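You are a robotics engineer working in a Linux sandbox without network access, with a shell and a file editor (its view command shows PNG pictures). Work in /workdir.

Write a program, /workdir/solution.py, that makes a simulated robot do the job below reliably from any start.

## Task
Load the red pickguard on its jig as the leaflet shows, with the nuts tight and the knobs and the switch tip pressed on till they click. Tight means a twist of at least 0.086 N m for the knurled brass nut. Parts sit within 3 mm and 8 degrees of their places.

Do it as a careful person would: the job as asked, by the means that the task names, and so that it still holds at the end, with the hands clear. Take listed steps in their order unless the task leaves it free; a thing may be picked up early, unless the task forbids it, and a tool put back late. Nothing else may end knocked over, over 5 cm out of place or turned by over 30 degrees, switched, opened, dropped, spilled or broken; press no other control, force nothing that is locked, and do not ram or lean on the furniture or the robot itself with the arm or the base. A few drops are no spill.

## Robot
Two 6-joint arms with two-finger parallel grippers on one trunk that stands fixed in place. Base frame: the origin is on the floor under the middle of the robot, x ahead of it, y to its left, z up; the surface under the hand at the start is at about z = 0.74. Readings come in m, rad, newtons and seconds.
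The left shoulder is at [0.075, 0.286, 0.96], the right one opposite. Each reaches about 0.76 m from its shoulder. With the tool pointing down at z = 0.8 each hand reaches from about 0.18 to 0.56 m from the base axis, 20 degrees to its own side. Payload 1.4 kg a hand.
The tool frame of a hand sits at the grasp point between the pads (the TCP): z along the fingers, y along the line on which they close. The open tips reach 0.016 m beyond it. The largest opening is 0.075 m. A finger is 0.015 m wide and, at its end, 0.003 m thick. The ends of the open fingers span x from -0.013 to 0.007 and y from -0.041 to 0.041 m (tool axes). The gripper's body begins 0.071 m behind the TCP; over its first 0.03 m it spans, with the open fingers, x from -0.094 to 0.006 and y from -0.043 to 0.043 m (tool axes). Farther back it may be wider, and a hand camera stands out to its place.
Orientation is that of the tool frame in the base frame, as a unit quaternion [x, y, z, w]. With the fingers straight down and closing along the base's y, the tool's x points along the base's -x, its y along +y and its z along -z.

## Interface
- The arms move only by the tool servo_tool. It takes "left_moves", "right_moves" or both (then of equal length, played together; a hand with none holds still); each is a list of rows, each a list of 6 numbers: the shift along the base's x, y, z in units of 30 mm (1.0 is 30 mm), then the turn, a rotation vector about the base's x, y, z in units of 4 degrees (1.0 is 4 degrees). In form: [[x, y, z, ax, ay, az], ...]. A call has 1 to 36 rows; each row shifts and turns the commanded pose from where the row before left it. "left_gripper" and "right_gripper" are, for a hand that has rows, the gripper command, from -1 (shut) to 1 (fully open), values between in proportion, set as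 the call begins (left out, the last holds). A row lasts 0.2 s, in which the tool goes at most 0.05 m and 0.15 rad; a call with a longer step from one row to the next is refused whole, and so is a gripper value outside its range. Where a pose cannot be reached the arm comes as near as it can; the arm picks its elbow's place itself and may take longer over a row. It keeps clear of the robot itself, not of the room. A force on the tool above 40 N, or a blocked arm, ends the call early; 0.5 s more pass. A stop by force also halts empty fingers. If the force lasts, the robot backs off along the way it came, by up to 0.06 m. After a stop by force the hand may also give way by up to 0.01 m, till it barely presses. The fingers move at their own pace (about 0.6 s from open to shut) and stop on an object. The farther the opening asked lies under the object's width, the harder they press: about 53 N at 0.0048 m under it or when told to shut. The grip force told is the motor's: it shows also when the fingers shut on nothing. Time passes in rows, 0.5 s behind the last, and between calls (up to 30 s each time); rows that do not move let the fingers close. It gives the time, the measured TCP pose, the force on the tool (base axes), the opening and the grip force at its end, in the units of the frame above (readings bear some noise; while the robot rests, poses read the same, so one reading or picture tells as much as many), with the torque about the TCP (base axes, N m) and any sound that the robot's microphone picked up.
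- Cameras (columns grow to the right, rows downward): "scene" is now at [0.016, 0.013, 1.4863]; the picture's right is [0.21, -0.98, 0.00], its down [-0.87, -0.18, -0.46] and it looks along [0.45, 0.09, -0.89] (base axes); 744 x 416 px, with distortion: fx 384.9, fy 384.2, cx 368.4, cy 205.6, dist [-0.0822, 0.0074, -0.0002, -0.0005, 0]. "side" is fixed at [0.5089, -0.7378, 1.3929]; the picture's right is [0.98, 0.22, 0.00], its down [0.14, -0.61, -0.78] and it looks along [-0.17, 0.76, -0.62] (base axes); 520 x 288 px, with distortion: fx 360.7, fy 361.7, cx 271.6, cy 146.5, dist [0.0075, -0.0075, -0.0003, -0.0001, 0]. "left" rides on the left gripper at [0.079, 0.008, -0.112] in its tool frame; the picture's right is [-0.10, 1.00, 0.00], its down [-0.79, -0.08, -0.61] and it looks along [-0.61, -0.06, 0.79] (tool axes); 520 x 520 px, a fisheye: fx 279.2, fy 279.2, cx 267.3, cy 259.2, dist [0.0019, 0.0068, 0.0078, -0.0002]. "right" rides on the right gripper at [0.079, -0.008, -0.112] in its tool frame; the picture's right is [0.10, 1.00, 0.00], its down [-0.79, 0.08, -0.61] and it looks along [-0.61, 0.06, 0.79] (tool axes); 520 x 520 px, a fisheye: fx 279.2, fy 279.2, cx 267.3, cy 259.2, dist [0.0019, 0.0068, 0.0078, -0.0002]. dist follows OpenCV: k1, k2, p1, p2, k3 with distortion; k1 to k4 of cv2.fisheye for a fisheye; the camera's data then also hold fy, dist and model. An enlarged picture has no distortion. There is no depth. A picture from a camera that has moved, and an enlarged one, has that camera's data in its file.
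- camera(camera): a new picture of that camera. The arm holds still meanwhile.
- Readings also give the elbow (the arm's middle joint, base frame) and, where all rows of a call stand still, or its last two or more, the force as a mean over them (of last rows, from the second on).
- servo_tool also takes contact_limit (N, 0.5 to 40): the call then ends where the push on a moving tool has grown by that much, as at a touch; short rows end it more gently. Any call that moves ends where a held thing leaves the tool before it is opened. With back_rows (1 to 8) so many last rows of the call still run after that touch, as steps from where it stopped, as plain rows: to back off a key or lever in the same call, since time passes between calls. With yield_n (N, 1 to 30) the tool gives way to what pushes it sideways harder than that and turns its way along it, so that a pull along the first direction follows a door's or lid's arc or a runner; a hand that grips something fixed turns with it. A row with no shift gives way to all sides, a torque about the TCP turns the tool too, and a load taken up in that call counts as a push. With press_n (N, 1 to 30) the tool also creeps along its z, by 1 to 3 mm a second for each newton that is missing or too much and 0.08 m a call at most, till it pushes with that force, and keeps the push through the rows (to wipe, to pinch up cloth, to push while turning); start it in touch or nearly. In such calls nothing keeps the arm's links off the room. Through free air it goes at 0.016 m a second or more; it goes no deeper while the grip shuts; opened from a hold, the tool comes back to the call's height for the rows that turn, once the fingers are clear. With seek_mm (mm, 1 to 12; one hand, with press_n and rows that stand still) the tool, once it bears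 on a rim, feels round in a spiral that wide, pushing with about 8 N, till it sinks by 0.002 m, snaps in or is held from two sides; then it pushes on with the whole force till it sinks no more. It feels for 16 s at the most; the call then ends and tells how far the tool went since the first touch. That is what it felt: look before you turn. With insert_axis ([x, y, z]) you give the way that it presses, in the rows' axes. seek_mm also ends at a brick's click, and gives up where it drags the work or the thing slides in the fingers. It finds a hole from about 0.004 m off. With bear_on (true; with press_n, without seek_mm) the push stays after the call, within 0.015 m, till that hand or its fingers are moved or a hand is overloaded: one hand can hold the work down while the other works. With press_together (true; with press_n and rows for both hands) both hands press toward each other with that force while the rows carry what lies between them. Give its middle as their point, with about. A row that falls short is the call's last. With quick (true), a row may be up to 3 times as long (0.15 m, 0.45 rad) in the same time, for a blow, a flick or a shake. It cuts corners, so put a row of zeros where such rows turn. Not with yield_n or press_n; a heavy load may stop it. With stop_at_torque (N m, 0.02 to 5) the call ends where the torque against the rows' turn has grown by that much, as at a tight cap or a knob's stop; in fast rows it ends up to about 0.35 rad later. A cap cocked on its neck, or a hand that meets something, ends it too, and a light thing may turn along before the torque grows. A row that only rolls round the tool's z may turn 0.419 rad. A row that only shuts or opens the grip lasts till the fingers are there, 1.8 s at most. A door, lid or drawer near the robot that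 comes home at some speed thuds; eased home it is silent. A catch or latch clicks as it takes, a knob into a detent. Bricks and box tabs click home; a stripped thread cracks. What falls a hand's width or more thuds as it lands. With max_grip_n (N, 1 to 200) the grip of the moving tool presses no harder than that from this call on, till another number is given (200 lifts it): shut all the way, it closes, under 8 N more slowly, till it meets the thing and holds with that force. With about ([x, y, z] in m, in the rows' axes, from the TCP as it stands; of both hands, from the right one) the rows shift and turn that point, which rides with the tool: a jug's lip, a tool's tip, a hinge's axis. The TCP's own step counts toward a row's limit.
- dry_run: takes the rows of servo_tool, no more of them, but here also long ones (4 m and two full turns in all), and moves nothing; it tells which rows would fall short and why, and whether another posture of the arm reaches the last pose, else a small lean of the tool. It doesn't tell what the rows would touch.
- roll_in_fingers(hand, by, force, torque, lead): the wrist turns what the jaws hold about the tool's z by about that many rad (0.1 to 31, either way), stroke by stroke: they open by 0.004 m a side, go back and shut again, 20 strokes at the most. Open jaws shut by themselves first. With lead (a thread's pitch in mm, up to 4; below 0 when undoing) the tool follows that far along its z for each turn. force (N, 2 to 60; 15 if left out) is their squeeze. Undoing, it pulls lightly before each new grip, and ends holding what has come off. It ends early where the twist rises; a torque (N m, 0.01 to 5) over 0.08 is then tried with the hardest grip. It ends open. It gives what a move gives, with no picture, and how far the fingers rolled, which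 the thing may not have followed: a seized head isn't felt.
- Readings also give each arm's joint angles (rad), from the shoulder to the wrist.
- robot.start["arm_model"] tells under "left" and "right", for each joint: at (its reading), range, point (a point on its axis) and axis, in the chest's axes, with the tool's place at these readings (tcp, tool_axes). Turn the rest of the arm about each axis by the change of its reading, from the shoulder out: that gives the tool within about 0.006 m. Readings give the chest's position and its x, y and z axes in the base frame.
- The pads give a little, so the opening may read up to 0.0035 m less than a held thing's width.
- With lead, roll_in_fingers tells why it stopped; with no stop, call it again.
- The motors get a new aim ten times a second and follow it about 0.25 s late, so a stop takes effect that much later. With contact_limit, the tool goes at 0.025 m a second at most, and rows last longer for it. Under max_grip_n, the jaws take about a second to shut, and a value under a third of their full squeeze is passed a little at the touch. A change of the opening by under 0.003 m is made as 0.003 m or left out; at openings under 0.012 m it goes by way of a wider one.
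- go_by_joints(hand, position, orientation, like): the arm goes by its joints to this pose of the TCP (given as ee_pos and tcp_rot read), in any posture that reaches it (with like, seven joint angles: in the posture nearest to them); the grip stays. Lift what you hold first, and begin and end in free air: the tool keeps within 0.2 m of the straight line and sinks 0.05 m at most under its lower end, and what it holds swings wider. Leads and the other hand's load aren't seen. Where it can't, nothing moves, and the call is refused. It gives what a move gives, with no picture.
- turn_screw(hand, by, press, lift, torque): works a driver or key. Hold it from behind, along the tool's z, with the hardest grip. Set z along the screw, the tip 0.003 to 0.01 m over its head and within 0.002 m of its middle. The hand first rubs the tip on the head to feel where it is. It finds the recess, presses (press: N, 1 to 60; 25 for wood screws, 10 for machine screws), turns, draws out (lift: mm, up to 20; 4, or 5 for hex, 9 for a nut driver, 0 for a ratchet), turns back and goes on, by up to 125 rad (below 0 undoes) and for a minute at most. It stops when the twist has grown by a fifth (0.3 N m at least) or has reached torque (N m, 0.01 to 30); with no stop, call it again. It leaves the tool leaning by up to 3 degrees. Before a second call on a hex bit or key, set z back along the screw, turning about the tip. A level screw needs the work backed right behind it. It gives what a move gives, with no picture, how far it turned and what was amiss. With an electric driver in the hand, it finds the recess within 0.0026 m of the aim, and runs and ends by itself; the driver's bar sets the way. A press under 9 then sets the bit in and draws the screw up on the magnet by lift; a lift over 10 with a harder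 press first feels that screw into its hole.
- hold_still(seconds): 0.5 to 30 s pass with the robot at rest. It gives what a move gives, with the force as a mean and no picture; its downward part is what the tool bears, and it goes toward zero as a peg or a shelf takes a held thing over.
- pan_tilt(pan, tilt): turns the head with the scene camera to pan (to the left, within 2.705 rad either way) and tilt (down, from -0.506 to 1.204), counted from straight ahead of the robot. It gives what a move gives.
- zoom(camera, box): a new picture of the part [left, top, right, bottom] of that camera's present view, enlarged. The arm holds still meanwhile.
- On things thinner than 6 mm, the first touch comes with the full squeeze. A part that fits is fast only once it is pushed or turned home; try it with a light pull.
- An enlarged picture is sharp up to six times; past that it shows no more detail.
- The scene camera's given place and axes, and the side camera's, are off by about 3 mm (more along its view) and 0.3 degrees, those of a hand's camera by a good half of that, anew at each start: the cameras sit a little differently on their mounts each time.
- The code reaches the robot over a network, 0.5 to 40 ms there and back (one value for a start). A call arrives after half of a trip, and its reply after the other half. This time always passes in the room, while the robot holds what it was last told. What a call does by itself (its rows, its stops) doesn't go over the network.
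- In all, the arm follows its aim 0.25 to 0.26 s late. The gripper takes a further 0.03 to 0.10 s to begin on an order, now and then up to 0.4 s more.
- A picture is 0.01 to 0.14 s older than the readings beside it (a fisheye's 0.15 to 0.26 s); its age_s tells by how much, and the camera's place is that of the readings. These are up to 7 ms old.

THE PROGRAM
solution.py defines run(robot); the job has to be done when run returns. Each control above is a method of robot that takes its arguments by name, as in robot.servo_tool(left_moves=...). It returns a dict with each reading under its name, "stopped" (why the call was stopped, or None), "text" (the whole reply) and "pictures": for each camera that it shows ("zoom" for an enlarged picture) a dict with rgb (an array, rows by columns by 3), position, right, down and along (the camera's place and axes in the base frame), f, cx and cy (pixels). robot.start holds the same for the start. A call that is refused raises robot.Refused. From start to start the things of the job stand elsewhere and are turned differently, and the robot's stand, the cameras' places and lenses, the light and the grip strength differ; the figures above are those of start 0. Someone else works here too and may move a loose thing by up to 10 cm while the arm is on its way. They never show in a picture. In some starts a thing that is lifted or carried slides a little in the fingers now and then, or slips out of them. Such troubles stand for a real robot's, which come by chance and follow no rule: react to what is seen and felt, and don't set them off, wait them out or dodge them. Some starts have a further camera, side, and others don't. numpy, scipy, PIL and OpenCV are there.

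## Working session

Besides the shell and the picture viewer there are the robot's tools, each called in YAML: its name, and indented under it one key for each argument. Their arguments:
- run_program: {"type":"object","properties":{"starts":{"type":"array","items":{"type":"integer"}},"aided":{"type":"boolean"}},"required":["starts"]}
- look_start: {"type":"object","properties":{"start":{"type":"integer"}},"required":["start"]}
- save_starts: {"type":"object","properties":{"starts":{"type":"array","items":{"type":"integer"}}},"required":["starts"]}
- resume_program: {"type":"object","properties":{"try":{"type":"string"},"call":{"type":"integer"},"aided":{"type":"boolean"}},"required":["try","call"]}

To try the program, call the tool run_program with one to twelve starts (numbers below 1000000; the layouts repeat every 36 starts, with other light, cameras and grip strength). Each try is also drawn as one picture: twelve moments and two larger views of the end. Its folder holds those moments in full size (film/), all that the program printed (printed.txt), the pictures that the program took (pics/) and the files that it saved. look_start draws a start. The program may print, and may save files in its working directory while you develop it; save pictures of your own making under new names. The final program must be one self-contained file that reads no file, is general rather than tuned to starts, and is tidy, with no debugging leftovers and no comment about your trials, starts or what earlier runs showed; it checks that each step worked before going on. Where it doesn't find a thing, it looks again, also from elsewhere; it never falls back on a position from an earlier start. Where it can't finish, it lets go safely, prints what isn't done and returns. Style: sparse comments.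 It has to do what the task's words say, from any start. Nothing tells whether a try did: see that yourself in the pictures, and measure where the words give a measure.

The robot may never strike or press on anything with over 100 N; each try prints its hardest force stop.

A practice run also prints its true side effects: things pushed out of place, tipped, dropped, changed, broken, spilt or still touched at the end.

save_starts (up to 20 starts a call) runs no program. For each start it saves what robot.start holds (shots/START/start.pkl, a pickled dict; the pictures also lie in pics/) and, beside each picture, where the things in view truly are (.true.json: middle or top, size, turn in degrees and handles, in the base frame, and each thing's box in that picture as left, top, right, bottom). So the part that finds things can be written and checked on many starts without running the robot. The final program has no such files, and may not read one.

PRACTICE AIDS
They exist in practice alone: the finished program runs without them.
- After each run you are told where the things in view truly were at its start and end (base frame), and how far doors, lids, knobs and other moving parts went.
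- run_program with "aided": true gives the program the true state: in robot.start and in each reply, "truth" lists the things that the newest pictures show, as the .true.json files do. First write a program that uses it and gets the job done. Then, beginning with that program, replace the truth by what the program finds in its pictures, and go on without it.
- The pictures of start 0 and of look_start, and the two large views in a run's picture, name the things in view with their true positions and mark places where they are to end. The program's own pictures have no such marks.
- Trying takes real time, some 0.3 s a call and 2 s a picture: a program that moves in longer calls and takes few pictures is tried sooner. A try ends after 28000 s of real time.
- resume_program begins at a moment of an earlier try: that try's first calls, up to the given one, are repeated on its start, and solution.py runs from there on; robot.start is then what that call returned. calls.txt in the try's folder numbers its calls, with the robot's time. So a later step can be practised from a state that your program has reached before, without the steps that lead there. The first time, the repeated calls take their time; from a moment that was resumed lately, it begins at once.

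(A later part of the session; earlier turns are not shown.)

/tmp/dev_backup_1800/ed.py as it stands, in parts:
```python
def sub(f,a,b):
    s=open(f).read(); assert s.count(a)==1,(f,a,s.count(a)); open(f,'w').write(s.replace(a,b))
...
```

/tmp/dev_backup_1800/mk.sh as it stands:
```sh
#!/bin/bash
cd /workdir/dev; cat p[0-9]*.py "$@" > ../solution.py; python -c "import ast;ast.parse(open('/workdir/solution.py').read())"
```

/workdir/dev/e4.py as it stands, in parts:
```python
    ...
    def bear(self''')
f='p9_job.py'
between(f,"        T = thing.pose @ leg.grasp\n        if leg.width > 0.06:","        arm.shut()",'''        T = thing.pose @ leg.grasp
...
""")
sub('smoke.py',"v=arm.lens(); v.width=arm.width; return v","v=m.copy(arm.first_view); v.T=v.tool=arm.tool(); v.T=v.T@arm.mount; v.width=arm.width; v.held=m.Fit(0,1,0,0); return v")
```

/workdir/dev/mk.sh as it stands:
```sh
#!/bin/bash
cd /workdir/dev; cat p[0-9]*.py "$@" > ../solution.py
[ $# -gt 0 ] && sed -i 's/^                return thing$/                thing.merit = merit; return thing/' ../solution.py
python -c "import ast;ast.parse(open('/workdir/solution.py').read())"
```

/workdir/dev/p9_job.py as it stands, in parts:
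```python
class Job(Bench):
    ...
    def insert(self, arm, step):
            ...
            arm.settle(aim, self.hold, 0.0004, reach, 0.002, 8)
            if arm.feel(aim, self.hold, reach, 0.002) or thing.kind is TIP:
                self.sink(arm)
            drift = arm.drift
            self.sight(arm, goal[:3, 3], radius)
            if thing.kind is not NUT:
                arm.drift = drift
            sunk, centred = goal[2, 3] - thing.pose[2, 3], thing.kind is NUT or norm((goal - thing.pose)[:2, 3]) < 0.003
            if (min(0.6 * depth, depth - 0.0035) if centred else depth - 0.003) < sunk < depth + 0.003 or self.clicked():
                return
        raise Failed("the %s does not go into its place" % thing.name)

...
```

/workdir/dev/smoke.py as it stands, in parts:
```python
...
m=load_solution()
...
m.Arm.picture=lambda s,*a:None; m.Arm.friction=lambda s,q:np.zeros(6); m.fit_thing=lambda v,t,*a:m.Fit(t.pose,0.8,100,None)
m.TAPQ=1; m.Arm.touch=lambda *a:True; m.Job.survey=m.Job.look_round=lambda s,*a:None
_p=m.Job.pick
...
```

```bash
cd /workdir/dev; python - <<'EOF'
from ed import *
sub('p9_job.py',"< sunk < depth + 0.003 or","< sunk < depth + 0.004 or")
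sub('smoke.py',"m.TAPQ=1;","m.TAPQ=1; m.STIFFNESS=m.STIFFNESS*1e6;")
EOF
./mk.sh d_log.py d_spy.py d_main.py; export OMP_NUM_THREADS=1; (timeout 400 python -u smoke.py 0 3 > /tmp/s0.txt 2>&1 &); timeout 400 python -u smoke.py 5 2; sleep 20; cat /tmp/s0.txt
```

```text
== 5
coiL-0 coiR-0> coiL-0 coiR32 covL-0 covL-22 covL42 potL-22 potL-0 potR-0 swiL-0 picL-0 nutL-0 nutL-0 nutR22 knoL-12 knoL-0 knoR42 (i)lyiL42 (i)swiL-0 
sim 1498 cpu 61 calls 767

== 2
coiL22 coiL42 coiL32 covR-0> covL-12 covR42> covL22 
  SLIDE cover [740.0, -95.0] right down [0.26, -0.84, 0.48] tip [771.4, -92.6, 756.2] depth 3.5 [-50.0, 0.0] 6s
(i)covR55>!!! (i)covL-0 potL-0 potL-0 potR42 swiL-0 picL-0 nutL-0 nutL-0 nutL-0 knoL22 knoL-0 knoR-0 (i)lyiR42 (i)swiL32 
sim 1562 cpu 53 calls 795

== 0
coiR32 coiR22 coiR12 covL22 covR22 covR42 potR-22> potL-0 potL-0 potR-0 swiL-22> swiL12 picL-12 nutL-22 nutR-0 
  SLIDE nut [170.0, -149.0] right down [0.18, -0.61, 0.77] tip [164.2, -131.0, 743.3] depth 4.5 [5.2, -19.3] 28s
(i)
  SLIDE nut [174.5, -166.0] left down [0.33, 0.54, 0.77] tip [169.6, -148.9, 743.8] depth 3.4 [-0.0, -20.0] 26s
(i)
  SLIDE nut [174.5, -183.5] right down [0.33, -0.51, 0.79] tip [174.4, -162.9, 743.7] depth 4.5 [-0.0, -20.0] 23s
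(i)
```

run_program:
  starts: [108,110,119,75,77,81,73,80,85,86,88,89]

```text
start 108: the program ran to its end; ended at 953 s after 478 calls; force stops 0; side effects: none; picture: runs/039_start108/film.png
truly, at the start (base frame, m): red pickguard middle [0.336, 0.334, 0.763], turned -89.0 degrees; bare single coil middle [0.489, -0.122, 0.749], turned -69.0 degrees; cream coil cover middle [0.674, -0.242, 0.749], turned 7.0 degrees; new potentiometer middle [0.387, -0.071, 0.758], turned 92.0 degrees; bare single coil middle [0.433, -0.094, 0.749], turned -97.0 degrees; cream coil cover middle [0.468, -0.241, 0.749], turned -102.0 degrees; new potentiometer middle [0.18, -0.272, 0.758], turned -175.0 degrees; bare single coil middle [0.295, -0.294, 0.749], turned 91.0 degrees; cream coil cover middle [0.355, -0.145, 0.749], turned -92.0 degrees; new potentiometer middle [0.402, -0.261, 0.758], turned -156.0 degrees; green blade switch middle [0.195, 0.403, 0.763], turned -89.0 degrees; knurled brass nut middle [0.251, -0.253, 0.742], turned -164.0 degrees; chrome dome knob middle [0.316, -0.182, 0.749], turned -19.0 degrees; knurled brass nut middle [0.194, -0.032, 0.742], turned 162.0 degrees; chrome dome knob middle [0.25, -0.186, 0.749], turned -86.0 degrees; knurled brass nut middle [0.17, -0.149, 0.742], turned 170.0 degrees
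truly, at the end (base frame, m): red pickguard middle [0.336, 0.334, 0.763], turned -89.0 degrees; bare single coil middle [0.335, 0.119, 0.771], turned -100.0 degrees; cream coil cover middle [0.442, -0.263, 0.756], turned 14.0 degrees; new potentiometer middle [0.387, -0.071, 0.758], turned 92.0 degrees; bare single coil middle [0.395, 0.118, 0.771], turned -90.0 degrees; cream coil cover middle [0.394, 0.118, 0.774], turned 90.0 degrees; new potentiometer middle [0.18, -0.272, 0.758], turned -175.0 degrees; bare single coil middle [0.455, 0.118, 0.771], turned 90.0 degrees; cream coil cover middle [0.454, 0.118, 0.774], turned -90.0 degrees; new potentiometer middle [0.401, -0.261, 0.758], turned -156.0 degrees; green blade switch middle [0.195, 0.403, 0.763], turned -89.0 degrees; knurled brass nut middle [0.251, -0.253, 0.742], turned -164.0 degrees; chrome dome knob middle [0.316, -0.182, 0.749], turned -19.0 degrees; knurled brass nut middle [0.194, -0.032, 0.742], turned 162.0 degrees; chrome dome knob middle [0.25, -0.186, 0.749], turned -86.0 degrees; knurled brass nut middle [0.17, -0.149, 0.742], turned 170.0 degrees
87 Trouble: the coil is not where it was
285 Trouble: the right arm was stopped on its way
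346 Trouble: the cover is not where it was
372 Trouble: the cover is not where it was
398 Trouble: the cover is not where it was
424 Trouble: the cover is not where it was
450 Trouble: the cover is not where it was
476 Trouble: the cover is not where it was
476 Stopped: the cover is not where it was
478 Not done: cover, pot, pot, pot, switch, pickguard, nut, nut, nut, knob, knob, knob, switch tip
478 953 real 1138 cpu 265

start 110: the program ran to its end; ended at 2216 s after 1721 calls; force stops 0; side effects: none; picture: runs/039_start110/film.png
truly, at the start (base frame, m): red pickguard middle [0.461, 0.425, 0.763], turned -85.0 degrees; bare single coil middle [0.565, 0.009, 0.749], turned -112.0 degrees; cream coil cover middle [0.74, -0.095, 0.749], turned 71.0 degrees; new potentiometer middle [0.275, 0.084, 0.758], turned -39.0 degrees; bare single coil middle [0.545, -0.103, 0.749], turned 164.0 degrees; cream coil cover middle [0.395, -0.191, 0.749], turned 0.0 degrees; new potentiometer middle [0.66, -0.087, 0.758], turned -77.0 degrees; bare single coil middle [0.482, -0.004, 0.749], turned -87.0 degrees; cream coil cover middle [0.534, -0.186, 0.749], turned 167.0 degrees; new potentiometer middle [0.362, -0.04, 0.758], turned 126.0 degrees; green blade switch middle [0.316, 0.485, 0.763], turned -85.0 degrees; knurled brass nut middle [0.425, 0.028, 0.742], turned -96.0 degrees; chrome dome knob middle [0.451, -0.078, 0.749], turned -75.0 degrees; knurled brass nut middle [0.288, 0.189, 0.742], turned 142.0 degrees; chrome dome knob middle [0.352, -0.098, 0.749], turned 168.0 degrees; knurled brass nut middle [0.381, 0.005, 0.742], turned -125.0 degrees
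truly, at the end (base frame, m): red pickguard middle [0.473, 0.184, 0.777], turned -90.0 degrees; bare single coil middle [0.435, 0.219, 0.771], turned -100.0 degrees; cream coil cover middle [0.435, 0.219, 0.774], turned 80.0 degrees; new potentiometer middle [0.435, 0.142, 0.78], turned -91.0 degrees; bare single coil middle [0.495, 0.219, 0.771], turned 90.0 degrees; cream coil cover middle [0.555, 0.218, 0.774], turned 90.0 degrees; new potentiometer middle [0.355, 0.107, 0.78], turned -94.0 degrees; bare single coil middle [0.555, 0.218, 0.771], turned -91.0 degrees; cream coil cover middle [0.496, 0.219, 0.774], turned 90.0 degrees; new potentiometer middle [0.39, 0.133, 0.78], turned -91.0 degrees; green blade switch middle [0.488, 0.127, 0.769], turned -140.0 degrees; knurled brass nut middle [0.356, 0.11, 0.781], turned -32.0 degrees; chrome dome knob middle [0.356, 0.11, 0.793], turned -60.0 degrees; knurled brass nut middle [0.435, 0.146, 0.781], turned 149.0 degrees; chrome dome knob middle [0.435, 0.146, 0.793], turned 87.0 degrees; knurled brass nut middle [0.39, 0.136, 0.781], turned -150.0 degrees
1721 Done: the pickguard is loaded.
1721 2216 real 2360 cpu 130

start 119: the program ran to its end; ended at 2062 s after 1462 calls; force stops 0; side effects: none; picture: runs/039_start119/film.png
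truly, at the start (base frame, m): red pickguard middle [0.436, 0.378, 0.763], turned -89.0 degrees; bare single coil middle [0.535, -0.015, 0.749], turned -26.0 degrees; cream coil cover middle [0.602, -0.132, 0.749], turned 6.0 degrees; new potentiometer middle [0.232, 0.159, 0.758], turned 31.0 degrees; bare single coil middle [0.501, -0.202, 0.749], turned -141.0 degrees; cream coil cover middle [0.395, -0.071, 0.749], turned -19.0 degrees; new potentiometer middle [0.235, 0.07, 0.758], turned 34.0 degrees; bare single coil middle [0.602, -0.21, 0.749], turned -78.0 degrees; cream coil cover middle [0.422, -0.219, 0.749], turned -82.0 degrees; new potentiometer middle [0.716, -0.118, 0.758], turned -111.0 degrees; green blade switch middle [0.257, 0.311, 0.763], turned 64.0 degrees; knurled brass nut middle [0.469, -0.093, 0.742], turned -36.0 degrees; chrome dome knob middle [0.377, -0.149, 0.749], turned 151.0 degrees; knurled brass nut middle [0.237, 0.225, 0.742], turned 139.0 degrees; chrome dome knob middle [0.209, -0.145, 0.749], turned -103.0 degrees; knurled brass nut middle [0.345, -0.188, 0.742], turned -77.0 degrees
truly, at the end (base frame, m): red pickguard middle [0.422, 0.134, 0.777], turned -90.0 degrees; bare single coil middle [0.445, 0.169, 0.771], turned -91.0 degrees; cream coil cover middle [0.385, 0.169, 0.774], turned 80.0 degrees; new potentiometer middle [0.385, 0.093, 0.78], turned -92.0 degrees; bare single coil middle [0.505, 0.168, 0.771], turned -91.0 degrees; cream coil cover middle [0.505, 0.169, 0.774], turned -90.0 degrees; new potentiometer middle [0.34, 0.083, 0.78], turned -93.0 degrees; bare single coil middle [0.385, 0.169, 0.771], turned -101.0 degrees; cream coil cover middle [0.445, 0.169, 0.774], turned -91.0 degrees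; new potentiometer middle [0.305, 0.057, 0.78], turned -93.0 degrees; green blade switch middle [0.437, 0.077, 0.769], turned 40.0 degrees; knurled brass nut middle [0.305, 0.06, 0.781], turned 39.0 degrees; chrome dome knob middle [0.305, 0.06, 0.793], turned 180.0 degrees; knurled brass nut middle [0.385, 0.096, 0.781], turned -5.0 degrees; chrome dome knob middle [0.385, 0.096, 0.793], turned -162.0 degrees; knurled brass nut middle [0.34, 0.086, 0.781], turned 69.0 degrees
615 Trouble: the left arm was stopped
1462 Done: the pickguard is loaded.
1462 2062 real 2125 cpu 138

start 75: the program ran to its end; ended at 2102 s after 1565 calls; force stops 0; side effects: none; picture: runs/039_start75/film.png
truly, at the start (base frame, m): red pickguard middle [0.471, 0.296, 0.763], turned -86.0 degrees; bare single coil middle [0.594, -0.142, 0.749], turned -96.0 degrees; cream coil cover middle [0.569, -0.278, 0.749], turned 89.0 degrees; new potentiometer middle [0.62, -0.217, 0.758], turned 160.0 degrees; bare single coil middle [0.536, -0.153, 0.749], turned -75.0 degrees; cream coil cover middle [0.62, -0.338, 0.749], turned 117.0 degrees; new potentiometer middle [0.438, -0.181, 0.758], turned -170.0 degrees; bare single coil middle [0.674, -0.241, 0.749], turned -88.0 degrees; cream coil cover middle [0.51, -0.282, 0.749], turned -72.0 degrees; new potentiometer middle [0.274, -0.041, 0.758], turned -34.0 degrees; green blade switch middle [0.287, 0.372, 0.763], turned 126.0 degrees; knurled brass nut middle [0.344, -0.091, 0.742], turned 167.0 degrees; chrome dome knob middle [0.42, -0.253, 0.749], turned 99.0 degrees; knurled brass nut middle [0.487, -0.135, 0.742], turned -32.0 degrees; chrome dome knob middle [0.345, -0.306, 0.749], turned -103.0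 degrees; knurled brass nut middle [0.432, -0.107, 0.742], turned 127.0 degrees
truly, at the end (base frame, m): red pickguard middle [0.472, 0.034, 0.777], turned -90.0 degrees; bare single coil middle [0.495, 0.069, 0.771], turned -91.0 degrees; cream coil cover middle [0.495, 0.069, 0.774], turned -91.0 degrees; new potentiometer middle [0.355, -0.043, 0.78], turned -93.0 degrees; bare single coil middle [0.555, 0.069, 0.771], turned 89.0 degrees; cream coil cover middle [0.435, 0.069, 0.774], turned -100.0 degrees; new potentiometer middle [0.39, -0.017, 0.78], turned -93.0 degrees; bare single coil middle [0.435, 0.069, 0.771], turned -100.0 degrees; cream coil cover middle [0.555, 0.069, 0.774], turned 90.0 degrees; new potentiometer middle [0.435, -0.007, 0.78], turned -91.0 degrees; green blade switch middle [0.487, -0.023, 0.769], turned 40.0 degrees; knurled brass nut middle [0.435, -0.004, 0.781], turned -14.0 degrees; chrome dome knob middle [0.355, -0.04, 0.793], turned 128.0 degrees; chrome dome knob middle [0.39, -0.014, 0.793], turned -73.0 degrees; knurled brass nut middle [0.39, -0.014, 0.781], turned -168.0 degrees; chrome dome knob middle [0.435, -0.004, 0.793], turned 32.0 degrees
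80 Trouble: the coil is not where it was
1565 Done: the pickguard is loaded.
1565 2102 real 2209 cpu 137

start 77: the program ran to its end; ended at 1950 s after 1368 calls; force stops 0; side effects: none; picture: runs/039_start77/film.png
truly, at the start (base frame, m): red pickguard middle [0.382, 0.466, 0.763], turned -92.0 degrees; bare single coil middle [0.463, -0.194, 0.749], turned 176.0 degrees; cream coil cover middle [0.472, -0.109, 0.749], turned -98.0 degrees; new potentiometer middle [0.491, -0.037, 0.758], turned 51.0 degrees; bare single coil middle [0.577, -0.126, 0.749], turned 144.0 degrees; cream coil cover middle [0.315, -0.019, 0.749], turned -173.0 degrees; new potentiometer middle [0.193, -0.162, 0.758], turned 85.0 degrees; bare single coil middle [0.367, 0.048, 0.749], turned -2.0 degrees; cream coil cover middle [0.359, -0.176, 0.749], turned -118.0 degrees; new potentiometer middle [0.404, -0.009, 0.758], turned 61.0 degrees; green blade switch middle [0.174, 0.515, 0.763], turned 43.0 degrees; knurled brass nut middle [0.428, -0.134, 0.742], turned 12.0 degrees; chrome dome knob middle [0.248, -0.18, 0.749], turned 65.0 degrees; knurled brass nut middle [0.284, 0.037, 0.742], turned 142.0 degrees; chrome dome knob middle [0.571, -0.045, 0.749], turned -32.0 degrees; knurled brass nut middle [0.261, -0.082, 0.742], turned 155.0 degrees
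truly, at the end (base frame, m): red pickguard middle [0.372, 0.184, 0.777], turned -90.0 degrees; bare single coil middle [0.395, 0.219, 0.771], turned 89.0 degrees; cream coil cover middle [0.335, 0.219, 0.774], turned -101.0 degrees; new potentiometer middle [0.255, 0.107, 0.78], turned -92.0 degrees; bare single coil middle [0.335, 0.219, 0.771], turned -100.0 degrees; cream coil cover middle [0.456, 0.218, 0.774], turned -91.0 degrees; new potentiometer middle [0.335, 0.143, 0.78], turned -91.0 degrees; bare single coil middle [0.455, 0.218, 0.771], turned -91.0 degrees; cream coil cover middle [0.395, 0.219, 0.774], turned -91.0 degrees; new potentiometer middle [0.29, 0.133, 0.78], turned -92.0 degrees; green blade switch middle [0.387, 0.127, 0.769], turned 40.0 degrees; knurled brass nut middle [0.255, 0.11, 0.781], turned 161.0 degrees; chrome dome knob middle [0.335, 0.146, 0.793], turned -26.0 degrees; knurled brass nut middle [0.29, 0.136, 0.781], turned -143.0 degrees; chrome dome knob middle [0.255, 0.11, 0.793], turned -3.0 degrees; knurled brass nut middle [0.335, 0.146, 0.781], turned -120.0 degrees
398 Trouble: the pot is not where it was
1368 Done: the pickguard is loaded.
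1368 1950 real 1980 cpu 125

start 81: the program ran to its end; ended at 2380 s after 1839 calls; force stops 0; side effects: none; picture: runs/039_start81/film.png
truly, at the start (base frame, m): red pickguard middle [0.519, 0.225, 0.763], turned -81.0 degrees; bare single coil middle [0.598, -0.203, 0.749], turned -98.0 degrees; cream coil cover middle [0.726, -0.347, 0.749], turned -92.0 degrees; new potentiometer middle [0.332, -0.112, 0.758], turned 82.0 degrees; bare single coil middle [0.537, -0.193, 0.749], turned -87.0 degrees; cream coil cover middle [0.53, -0.282, 0.749], turned 34.0 degrees; new potentiometer middle [0.322, 0.002, 0.758], turned 154.0 degrees; bare single coil middle [0.453, -0.298, 0.749], turned -101.0 degrees; cream coil cover middle [0.603, -0.394, 0.749], turned 1.0 degrees; new potentiometer middle [0.372, -0.351, 0.758], turned 1.0 degrees; green blade switch middle [0.324, 0.256, 0.763], turned -120.0 degrees; knurled brass nut middle [0.326, -0.364, 0.742], turned -88.0 degrees; chrome dome knob middle [0.402, -0.284, 0.749], turned 42.0 degrees; knurled brass nut middle [0.339, 0.068, 0.742], turned -36.0 degrees; chrome dome knob middle [0.436, -0.163, 0.749], turned 74.0 degrees; knurled brass nut middle [0.598, -0.285, 0.742], turned 9.0 degrees
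truly, at the end (base frame, m): red pickguard middle [0.522, -0.015, 0.777], turned -90.0 degrees; bare single coil middle [0.485, 0.019, 0.771], turned -101.0 degrees; cream coil cover middle [0.485, 0.019, 0.774], turned 80.0 degrees; new potentiometer middle [0.44, -0.067, 0.78], turned -93.0 degrees; bare single coil middle [0.545, 0.019, 0.771], turned -90.0 degrees; cream coil cover middle [0.605, 0.02, 0.774], turned 90.0 degrees; new potentiometer middle [0.485, -0.057, 0.78], turned -93.0 degrees; bare single coil middle [0.605, 0.019, 0.771], turned -91.0 degrees; cream coil cover middle [0.545, 0.019, 0.774], turned 90.0 degrees; new potentiometer middle [0.405, -0.093, 0.78], turned -92.0 degrees; green blade switch middle [0.536, -0.073, 0.769], turned -140.0 degrees; knurled brass nut middle [0.485, -0.054, 0.781], turned -155.0 degrees; chrome dome knob middle [0.485, -0.054, 0.793], turned 58.0 degrees; knurled brass nut middle [0.441, -0.064, 0.781], turned 102.0 degrees; chrome dome knob middle [0.441, -0.064, 0.793], turned 90.0 degrees; chrome dome knob middle [0.405, -0.09, 0.793], turned 110.0 degrees
237 Trouble: the right arm was stopped
241 Trouble: the right arm was stopped
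245 Trouble: the right arm was stopped
249 Trouble: the right arm was stopped
830 Trouble: the fingers did not close on the nut
898 Trouble: the fingers did not close on the nut
914 Trouble: the fingers did not close on the nut
1212 Trouble: the fingers did not close on the nut
1839 Done: the pickguard is loaded.
1839 2380 real 2418 cpu 137

start 73: the program ran to its end; ended at 931 s after 667 calls; force stops 0; side effects: none; picture: runs/039_start73/film.png
truly, at the start (base frame, m): red pickguard middle [0.422, 0.382, 0.763], turned -90.0 degrees; bare single coil middle [0.55, -0.064, 0.749], turned -104.0 degrees; cream coil cover middle [0.369, -0.038, 0.749], turned -79.0 degrees; new potentiometer middle [0.487, -0.099, 0.758], turned 79.0 degrees; bare single coil middle [0.633, -0.134, 0.749], turned -113.0 degrees; cream coil cover middle [0.531, -0.196, 0.749], turned -96.0 degrees; new potentiometer middle [0.226, 0.188, 0.758], turned 21.0 degrees; bare single coil middle [0.414, -0.043, 0.749], turned -86.0 degrees; cream coil cover middle [0.335, -0.175, 0.749], turned 104.0 degrees; new potentiometer middle [0.244, 0.058, 0.758], turned -98.0 degrees; green blade switch middle [0.236, 0.428, 0.763], turned 55.0 degrees; knurled brass nut middle [0.281, -0.168, 0.756], turned 115.0 degrees; chrome dome knob middle [0.28, -0.229, 0.749], turned -93.0 degrees; knurled brass nut middle [0.449, -0.142, 0.742], turned -27.0 degrees; chrome dome knob middle [0.235, -0.225, 0.749], turned 170.0 degrees; knurled brass nut middle [0.237, -0.003, 0.742], turned -96.0 degrees
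truly, at the end (base frame, m): red pickguard middle [0.33, 0.288, 0.77], turned -65.0 degrees; bare single coil middle [0.445, 0.169, 0.771], turned -91.0 degrees; cream coil cover middle [0.445, 0.168, 0.774], turned -91.0 degrees; new potentiometer middle [0.305, 0.057, 0.78], turned -88.0 degrees; bare single coil middle [0.384, 0.169, 0.771], turned 80.0 degrees; cream coil cover middle [0.384, 0.169, 0.774], turned -100.0 degrees; new potentiometer middle [0.385, 0.093, 0.78], turned -89.0 degrees; bare single coil middle [0.504, 0.169, 0.771], turned -90.0 degrees; cream coil cover middle [0.504, 0.169, 0.774], turned 90.0 degrees; new potentiometer middle [0.34, 0.082, 0.78], turned -90.0 degrees; green blade switch middle [0.436, 0.077, 0.769], turned 40.0 degrees; knurled brass nut middle [0.281, -0.168, 0.756], turned 115.0 degrees; chrome dome knob middle [0.28, -0.229, 0.749], turned -93.0 degrees; knurled brass nut middle [0.449, -0.142, 0.742], turned -27.0 degrees; chrome dome knob middle [0.235, -0.225, 0.749], turned 170.0 degrees; knurled brass nut middle [0.237, -0.003, 0.742], turned -96.0 degrees
534 Trouble: it can't be made out how the pickguard lies in the fingers
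538 Trouble: the left arm was stopped on its way
542 Trouble: the left arm was stopped
573 Trouble: the fingers did not close on the pickguard
603 Trouble: the fingers did not close on the pickguard
634 Trouble: the fingers did not close on the pickguard
662 Trouble: the fingers did not close on the pickguard
662 Stopped: the fingers did not close on the pickguard
667 Not done: pickguard, nut, nut, nut, knob, knob, knob, switch tip
667 930 real 1040 cpu 114

start 80: the program ran to its end; ended at 2185 s after 1608 calls; force stops 0; side effects: none; picture: runs/039_start80/film.png
truly, at the start (base frame, m): red pickguard middle [0.467, 0.322, 0.763], turned -89.0 degrees; bare single coil middle [0.605, -0.148, 0.749], turned -93.0 degrees; cream coil cover middle [0.558, -0.275, 0.749], turned -141.0 degrees; new potentiometer middle [0.493, -0.122, 0.758], turned -141.0 degrees; bare single coil middle [0.708, -0.219, 0.749], turned 47.0 degrees; cream coil cover middle [0.277, -0.005, 0.749], turned 86.0 degrees; new potentiometer middle [0.276, 0.073, 0.758], turned -158.0 degrees; bare single coil middle [0.395, -0.083, 0.749], turned -79.0 degrees; cream coil cover middle [0.557, -0.18, 0.749], turned -88.0 degrees; new potentiometer middle [0.412, -0.281, 0.758], turned -168.0 degrees; green blade switch middle [0.29, 0.344, 0.763], turned 85.0 degrees; knurled brass nut middle [0.273, 0.231, 0.742], turned 107.0 degrees; chrome dome knob middle [0.292, -0.289, 0.749], turned 123.0 degrees; knurled brass nut middle [0.44, -0.177, 0.742], turned -41.0 degrees; chrome dome knob middle [0.399, -0.159, 0.749], turned 70.0 degrees; knurled brass nut middle [0.366, -0.209, 0.742], turned 148.0 degrees
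truly, at the end (base frame, m): red pickguard middle [0.472, 0.084, 0.777], turned -90.0 degrees; bare single coil middle [0.495, 0.119, 0.771], turned -91.0 degrees; cream coil cover middle [0.435, 0.119, 0.774], turned -101.0 degrees; new potentiometer middle [0.355, 0.007, 0.78], turned -94.0 degrees; bare single coil middle [0.435, 0.119, 0.771], turned 79.0 degrees; cream coil cover middle [0.556, 0.118, 0.774], turned -91.0 degrees; new potentiometer middle [0.435, 0.043, 0.78], turned -93.0 degrees; bare single coil middle [0.555, 0.118, 0.771], turned -91.0 degrees; cream coil cover middle [0.495, 0.119, 0.774], turned -91.0 degrees; new potentiometer middle [0.39, 0.033, 0.78], turned -93.0 degrees; green blade switch middle [0.487, 0.027, 0.769], turned -140.0 degrees; knurled brass nut middle [0.435, 0.046, 0.781], turned 157.0 degrees; chrome dome knob middle [0.435, 0.046, 0.793], turned -147.0 degrees; knurled brass nut middle [0.356, 0.01, 0.781], turned 115.0 degrees; chrome dome knob middle [0.39, 0.036, 0.793], turned 85.0 degrees; knurled brass nut middle [0.39, 0.036, 0.781], turned -84.0 degrees
200 Trouble: the fingers did not close on the coil
1608 Done: the pickguard is loaded.
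1608 2185 real 2238 cpu 121

start 85: the program ran to its end; ended at 2164 s after 1583 calls; force stops 0; side effects: none; picture: runs/039_start85/film.png
truly, at the start (base frame, m): red pickguard middle [0.479, 0.279, 0.763], turned -89.0 degrees; bare single coil middle [0.515, -0.237, 0.749], turned -175.0 degrees; cream coil cover middle [0.657, -0.268, 0.749], turned -106.0 degrees; new potentiometer middle [0.483, -0.138, 0.758], turned -87.0 degrees; bare single coil middle [0.637, -0.345, 0.749], turned -21.0 degrees; cream coil cover middle [0.534, -0.336, 0.749], turned 71.0 degrees; new potentiometer middle [0.284, -0.336, 0.758], turned 28.0 degrees; bare single coil middle [0.286, -0.052, 0.749], turned -142.0 degrees; cream coil cover middle [0.368, -0.162, 0.749], turned 103.0 degrees; new potentiometer middle [0.59, -0.185, 0.758], turned 134.0 degrees; green blade switch middle [0.292, 0.137, 0.763], turned 10.0 degrees; knurled brass nut middle [0.409, -0.16, 0.742], turned 87.0 degrees; chrome dome knob middle [0.38, -0.228, 0.749], turned -25.0 degrees; knurled brass nut middle [0.446, -0.255, 0.742], turned 36.0 degrees; chrome dome knob middle [0.406, -0.276, 0.749], turned -35.0 degrees; knurled brass nut middle [0.543, -0.174, 0.742], turned -7.0 degrees
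truly, at the end (base frame, m): red pickguard middle [0.472, 0.034, 0.777], turned -90.0 degrees; bare single coil middle [0.495, 0.069, 0.771], turned -91.0 degrees; cream coil cover middle [0.436, 0.069, 0.774], turned -101.0 degrees; new potentiometer middle [0.39, -0.018, 0.78], turned -91.0 degrees; bare single coil middle [0.435, 0.069, 0.771], turned 79.0 degrees; cream coil cover middle [0.496, 0.069, 0.774], turned 89.0 degrees; new potentiometer middle [0.435, -0.007, 0.78], turned -90.0 degrees; bare single coil middle [0.555, 0.068, 0.771], turned -91.0 degrees; cream coil cover middle [0.556, 0.068, 0.774], turned 89.0 degrees; new potentiometer middle [0.355, -0.043, 0.78], turned -94.0 degrees; green blade switch middle [0.487, -0.023, 0.769], turned -139.0 degrees; knurled brass nut middle [0.435, -0.004, 0.781], turned -115.0 degrees; chrome dome knob middle [0.39, -0.014, 0.793], turned 4.0 degrees; knurled brass nut middle [0.39, -0.014, 0.781], turned -180.0 degrees; chrome dome knob middle [0.355, -0.04, 0.793], turned -114.0 degrees; knurled brass nut middle [0.355, -0.04, 0.781], turned -89.0 degrees
547 Trouble: the right arm was stopped
1439 Trouble: the knob is not where it was
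1583 Done: the pickguard is loaded.
1583 2164 real 2097 cpu 136

start 86: the program ran to its end; ended at 2105 s after 1427 calls; force stops 0; side effects: none; picture: runs/039_start86/film.png
truly, at the start (base frame, m): red pickguard middle [0.418, 0.28, 0.763], turned -95.0 degrees; bare single coil middle [0.313, -0.18, 0.749], turned -101.0 degrees; cream coil cover middle [0.676, -0.314, 0.749], turned 151.0 degrees; new potentiometer middle [0.29, -0.32, 0.758], turned 137.0 degrees; bare single coil middle [0.494, -0.16, 0.749], turned -84.0 degrees; cream coil cover middle [0.518, -0.301, 0.749], turned -57.0 degrees; new potentiometer middle [0.373, -0.117, 0.758], turned -81.0 degrees; bare single coil middle [0.438, -0.181, 0.749], turned -105.0 degrees; cream coil cover middle [0.668, -0.2, 0.749], turned 167.0 degrees; new potentiometer middle [0.383, -0.33, 0.758], turned 15.0 degrees; green blade switch middle [0.239, 0.12, 0.763], turned -67.0 degrees; knurled brass nut middle [0.253, -0.095, 0.742], turned 28.0 degrees; chrome dome knob middle [0.443, -0.26, 0.749], turned 146.0 degrees; knurled brass nut middle [0.246, 0.01, 0.742], turned -166.0 degrees; chrome dome knob middle [0.371, -0.276, 0.749], turned 152.0 degrees; knurled brass nut middle [0.22, 0.048, 0.742], turned 68.0 degrees
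truly, at the end (base frame, m): red pickguard middle [0.423, 0.034, 0.777], turned -90.0 degrees; bare single coil middle [0.505, 0.069, 0.771], turned -91.0 degrees; cream coil cover middle [0.385, 0.069, 0.774], turned -100.0 degrees; new potentiometer middle [0.385, -0.007, 0.78], turned -93.0 degrees; bare single coil middle [0.385, 0.069, 0.771], turned -100.0 degrees; cream coil cover middle [0.506, 0.068, 0.774], turned 89.0 degrees; new potentiometer middle [0.34, -0.017, 0.78], turned -91.0 degrees; bare single coil middle [0.445, 0.069, 0.771], turned -90.0 degrees; cream coil cover middle [0.445, 0.069, 0.774], turned -91.0 degrees; new potentiometer middle [0.305, -0.043, 0.78], turned -92.0 degrees; green blade switch middle [0.437, -0.023, 0.769], turned -140.0 degrees; knurled brass nut middle [0.34, -0.014, 0.781], turned 75.0 degrees; chrome dome knob middle [0.305, -0.04, 0.793], turned 175.0 degrees; knurled brass nut middle [0.385, -0.004, 0.781], turned -110.0 degrees; chrome dome knob middle [0.34, -0.014, 0.793], turned -179.0 degrees; knurled brass nut middle [0.305, -0.04, 0.781], turned 79.0 degrees
85 Trouble: the left arm was stopped
530 Trouble: the fingers did not close on the nut
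549 Trouble: the left arm was stopped on its way
566 Trouble: the right arm was stopped on its way
780 Trouble: the fingers did not close on the nut
1427 Done: the pickguard is loaded.
1427 2105 real 2030 cpu 215

start 88: the program ran to its end; ended at 2220 s after 1694 calls; force stops 0; side effects: none; picture: runs/039_start88/film.png
truly, at the start (base frame, m): red pickguard middle [0.475, 0.349, 0.763], turned -91.0 degrees; bare single coil middle [0.591, -0.095, 0.749], turned -107.0 degrees; cream coil cover middle [0.632, -0.235, 0.749], turned -138.0 degrees; new potentiometer middle [0.292, 0.013, 0.758], turned -93.0 degrees; bare single coil middle [0.429, -0.101, 0.749], turned -27.0 degrees; cream coil cover middle [0.525, -0.127, 0.749], turned 126.0 degrees; new potentiometer middle [0.282, 0.103, 0.758], turned 143.0 degrees; bare single coil middle [0.455, -0.036, 0.749], turned 179.0 degrees; cream coil cover middle [0.527, -0.287, 0.749], turned -94.0 degrees; new potentiometer middle [0.697, -0.156, 0.758], turned 74.0 degrees; green blade switch middle [0.303, 0.204, 0.763], turned 119.0 degrees; knurled brass nut middle [0.348, -0.243, 0.742], turned -51.0 degrees; chrome dome knob middle [0.53, -0.209, 0.749], turned -16.0 degrees; knurled brass nut middle [0.366, -0.198, 0.742], turned 160.0 degrees; chrome dome knob middle [0.715, -0.222, 0.749], turned 64.0 degrees; knurled brass nut middle [0.401, -0.184, 0.742], turned -23.0 degrees
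truly, at the end (base frame, m): red pickguard middle [0.472, 0.084, 0.777], turned -90.0 degrees; bare single coil middle [0.435, 0.119, 0.771], turned -101.0 degrees; cream coil cover middle [0.435, 0.119, 0.774], turned -101.0 degrees; new potentiometer middle [0.39, 0.033, 0.78], turned -94.0 degrees; bare single coil middle [0.555, 0.118, 0.771], turned -91.0 degrees; cream coil cover middle [0.556, 0.118, 0.774], turned 89.0 degrees; new potentiometer middle [0.435, 0.043, 0.78], turned -93.0 degrees; bare single coil middle [0.495, 0.119, 0.771], turned -91.0 degrees; cream coil cover middle [0.495, 0.118, 0.774], turned 89.0 degrees; new potentiometer middle [0.355, 0.007, 0.78], turned -94.0 degrees; green blade switch middle [0.487, 0.026, 0.769], turned 40.0 degrees; knurled brass nut middle [0.435, 0.046, 0.781], turned 71.0 degrees; chrome dome knob middle [0.39, 0.036, 0.793], turned 15.0 degrees; knurled brass nut middle [0.391, 0.036, 0.781], turned -138.0 degrees; chrome dome knob middle [0.356, 0.01, 0.793], turned 33.0 degrees; knurled brass nut middle [0.356, 0.01, 0.781], turned 138.0 degrees
238 Trouble: the cover is not where it was
549 Trouble: the left arm was stopped on its way
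1694 Done: the pickguard is loaded.
1694 2220 real 2218 cpu 148

start 89: the program ran to its end; ended at 1168 s after 1113 calls; force stops 0; side effects: none; picture: runs/039_start89/film.png
truly, at the start (base frame, m): red pickguard middle [0.522, 0.432, 0.763], turned -90.0 degrees; bare single coil middle [0.651, -0.033, 0.749], turned -96.0 degrees; cream coil cover middle [0.644, -0.161, 0.749], turned -113.0 degrees; new potentiometer middle [0.531, -0.139, 0.758], turned -131.0 degrees; bare single coil middle [0.576, -0.045, 0.749], turned -5.0 degrees; cream coil cover middle [0.577, -0.169, 0.749], turned -88.0 degrees; new potentiometer middle [0.459, 0.018, 0.758], turned -45.0 degrees; bare single coil middle [0.777, -0.084, 0.749], turned 121.0 degrees; cream coil cover middle [0.472, -0.177, 0.749], turned 73.0 degrees; new potentiometer middle [0.579, 0.017, 0.758], turned 59.0 degrees; green blade switch middle [0.343, 0.502, 0.763], turned 96.0 degrees; knurled brass nut middle [0.322, -0.141, 0.742], turned 20.0 degrees; chrome dome knob middle [0.313, -0.052, 0.749], turned 47.0 degrees; knurled brass nut middle [0.694, -0.043, 0.742], turned 40.0 degrees; chrome dome knob middle [0.433, -0.113, 0.749], turned -94.0 degrees; knurled brass nut middle [0.407, 0.027, 0.742], turned -18.0 degrees
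truly, at the end (base frame, m): red pickguard middle [0.522, 0.432, 0.763], turned -90.0 degrees; bare single coil middle [0.332, 0.417, 0.749], turned -150.0 degrees; cream coil cover middle [0.644, -0.161, 0.749], turned -113.0 degrees; new potentiometer middle [0.531, -0.139, 0.758], turned -131.0 degrees; bare single coil middle [0.609, 0.218, 0.775], turned -90.0 degrees; cream coil cover middle [0.577, -0.169, 0.749], turned -88.0 degrees; new potentiometer middle [0.459, 0.018, 0.758], turned -45.0 degrees; bare single coil middle [0.777, -0.084, 0.749], turned 121.0 degrees; cream coil cover middle [0.472, -0.177, 0.749], turned 73.0 degrees; new potentiometer middle [0.579, 0.017, 0.758], turned 59.0 degrees; green blade switch middle [0.343, 0.502, 0.763], turned 96.0 degrees; knurled brass nut middle [0.322, -0.141, 0.742], turned 20.0 degrees; chrome dome knob middle [0.313, -0.052, 0.749], turned 47.0 degrees; chrome dome knob middle [0.433, -0.113, 0.749], turned -94.0 degrees; knurled brass nut middle [0.407, 0.027, 0.742], turned -18.0 degrees; chrome dome knob middle [0.431, -0.072, 0.749], turned -27.0 degrees
90 Trouble: the left arm was stopped
150 Trouble: the left arm was stopped on its way
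160 Trouble: the coil is not where it was
574 Trouble: the coil does not go into its place
933 Trouble: the coil does not go into its place
971 Trouble: the left arm was stopped
1103 Trouble: the left arm was stopped
1103 Stopped: the left arm was stopped
1113 Not done: coil, coil, coil, cover, cover, cover, pot, pot, pot, switch, pickguard, nut, nut, nut, knob, knob, knob, switch tip
1113 1168 real 1247 cpu 137
```

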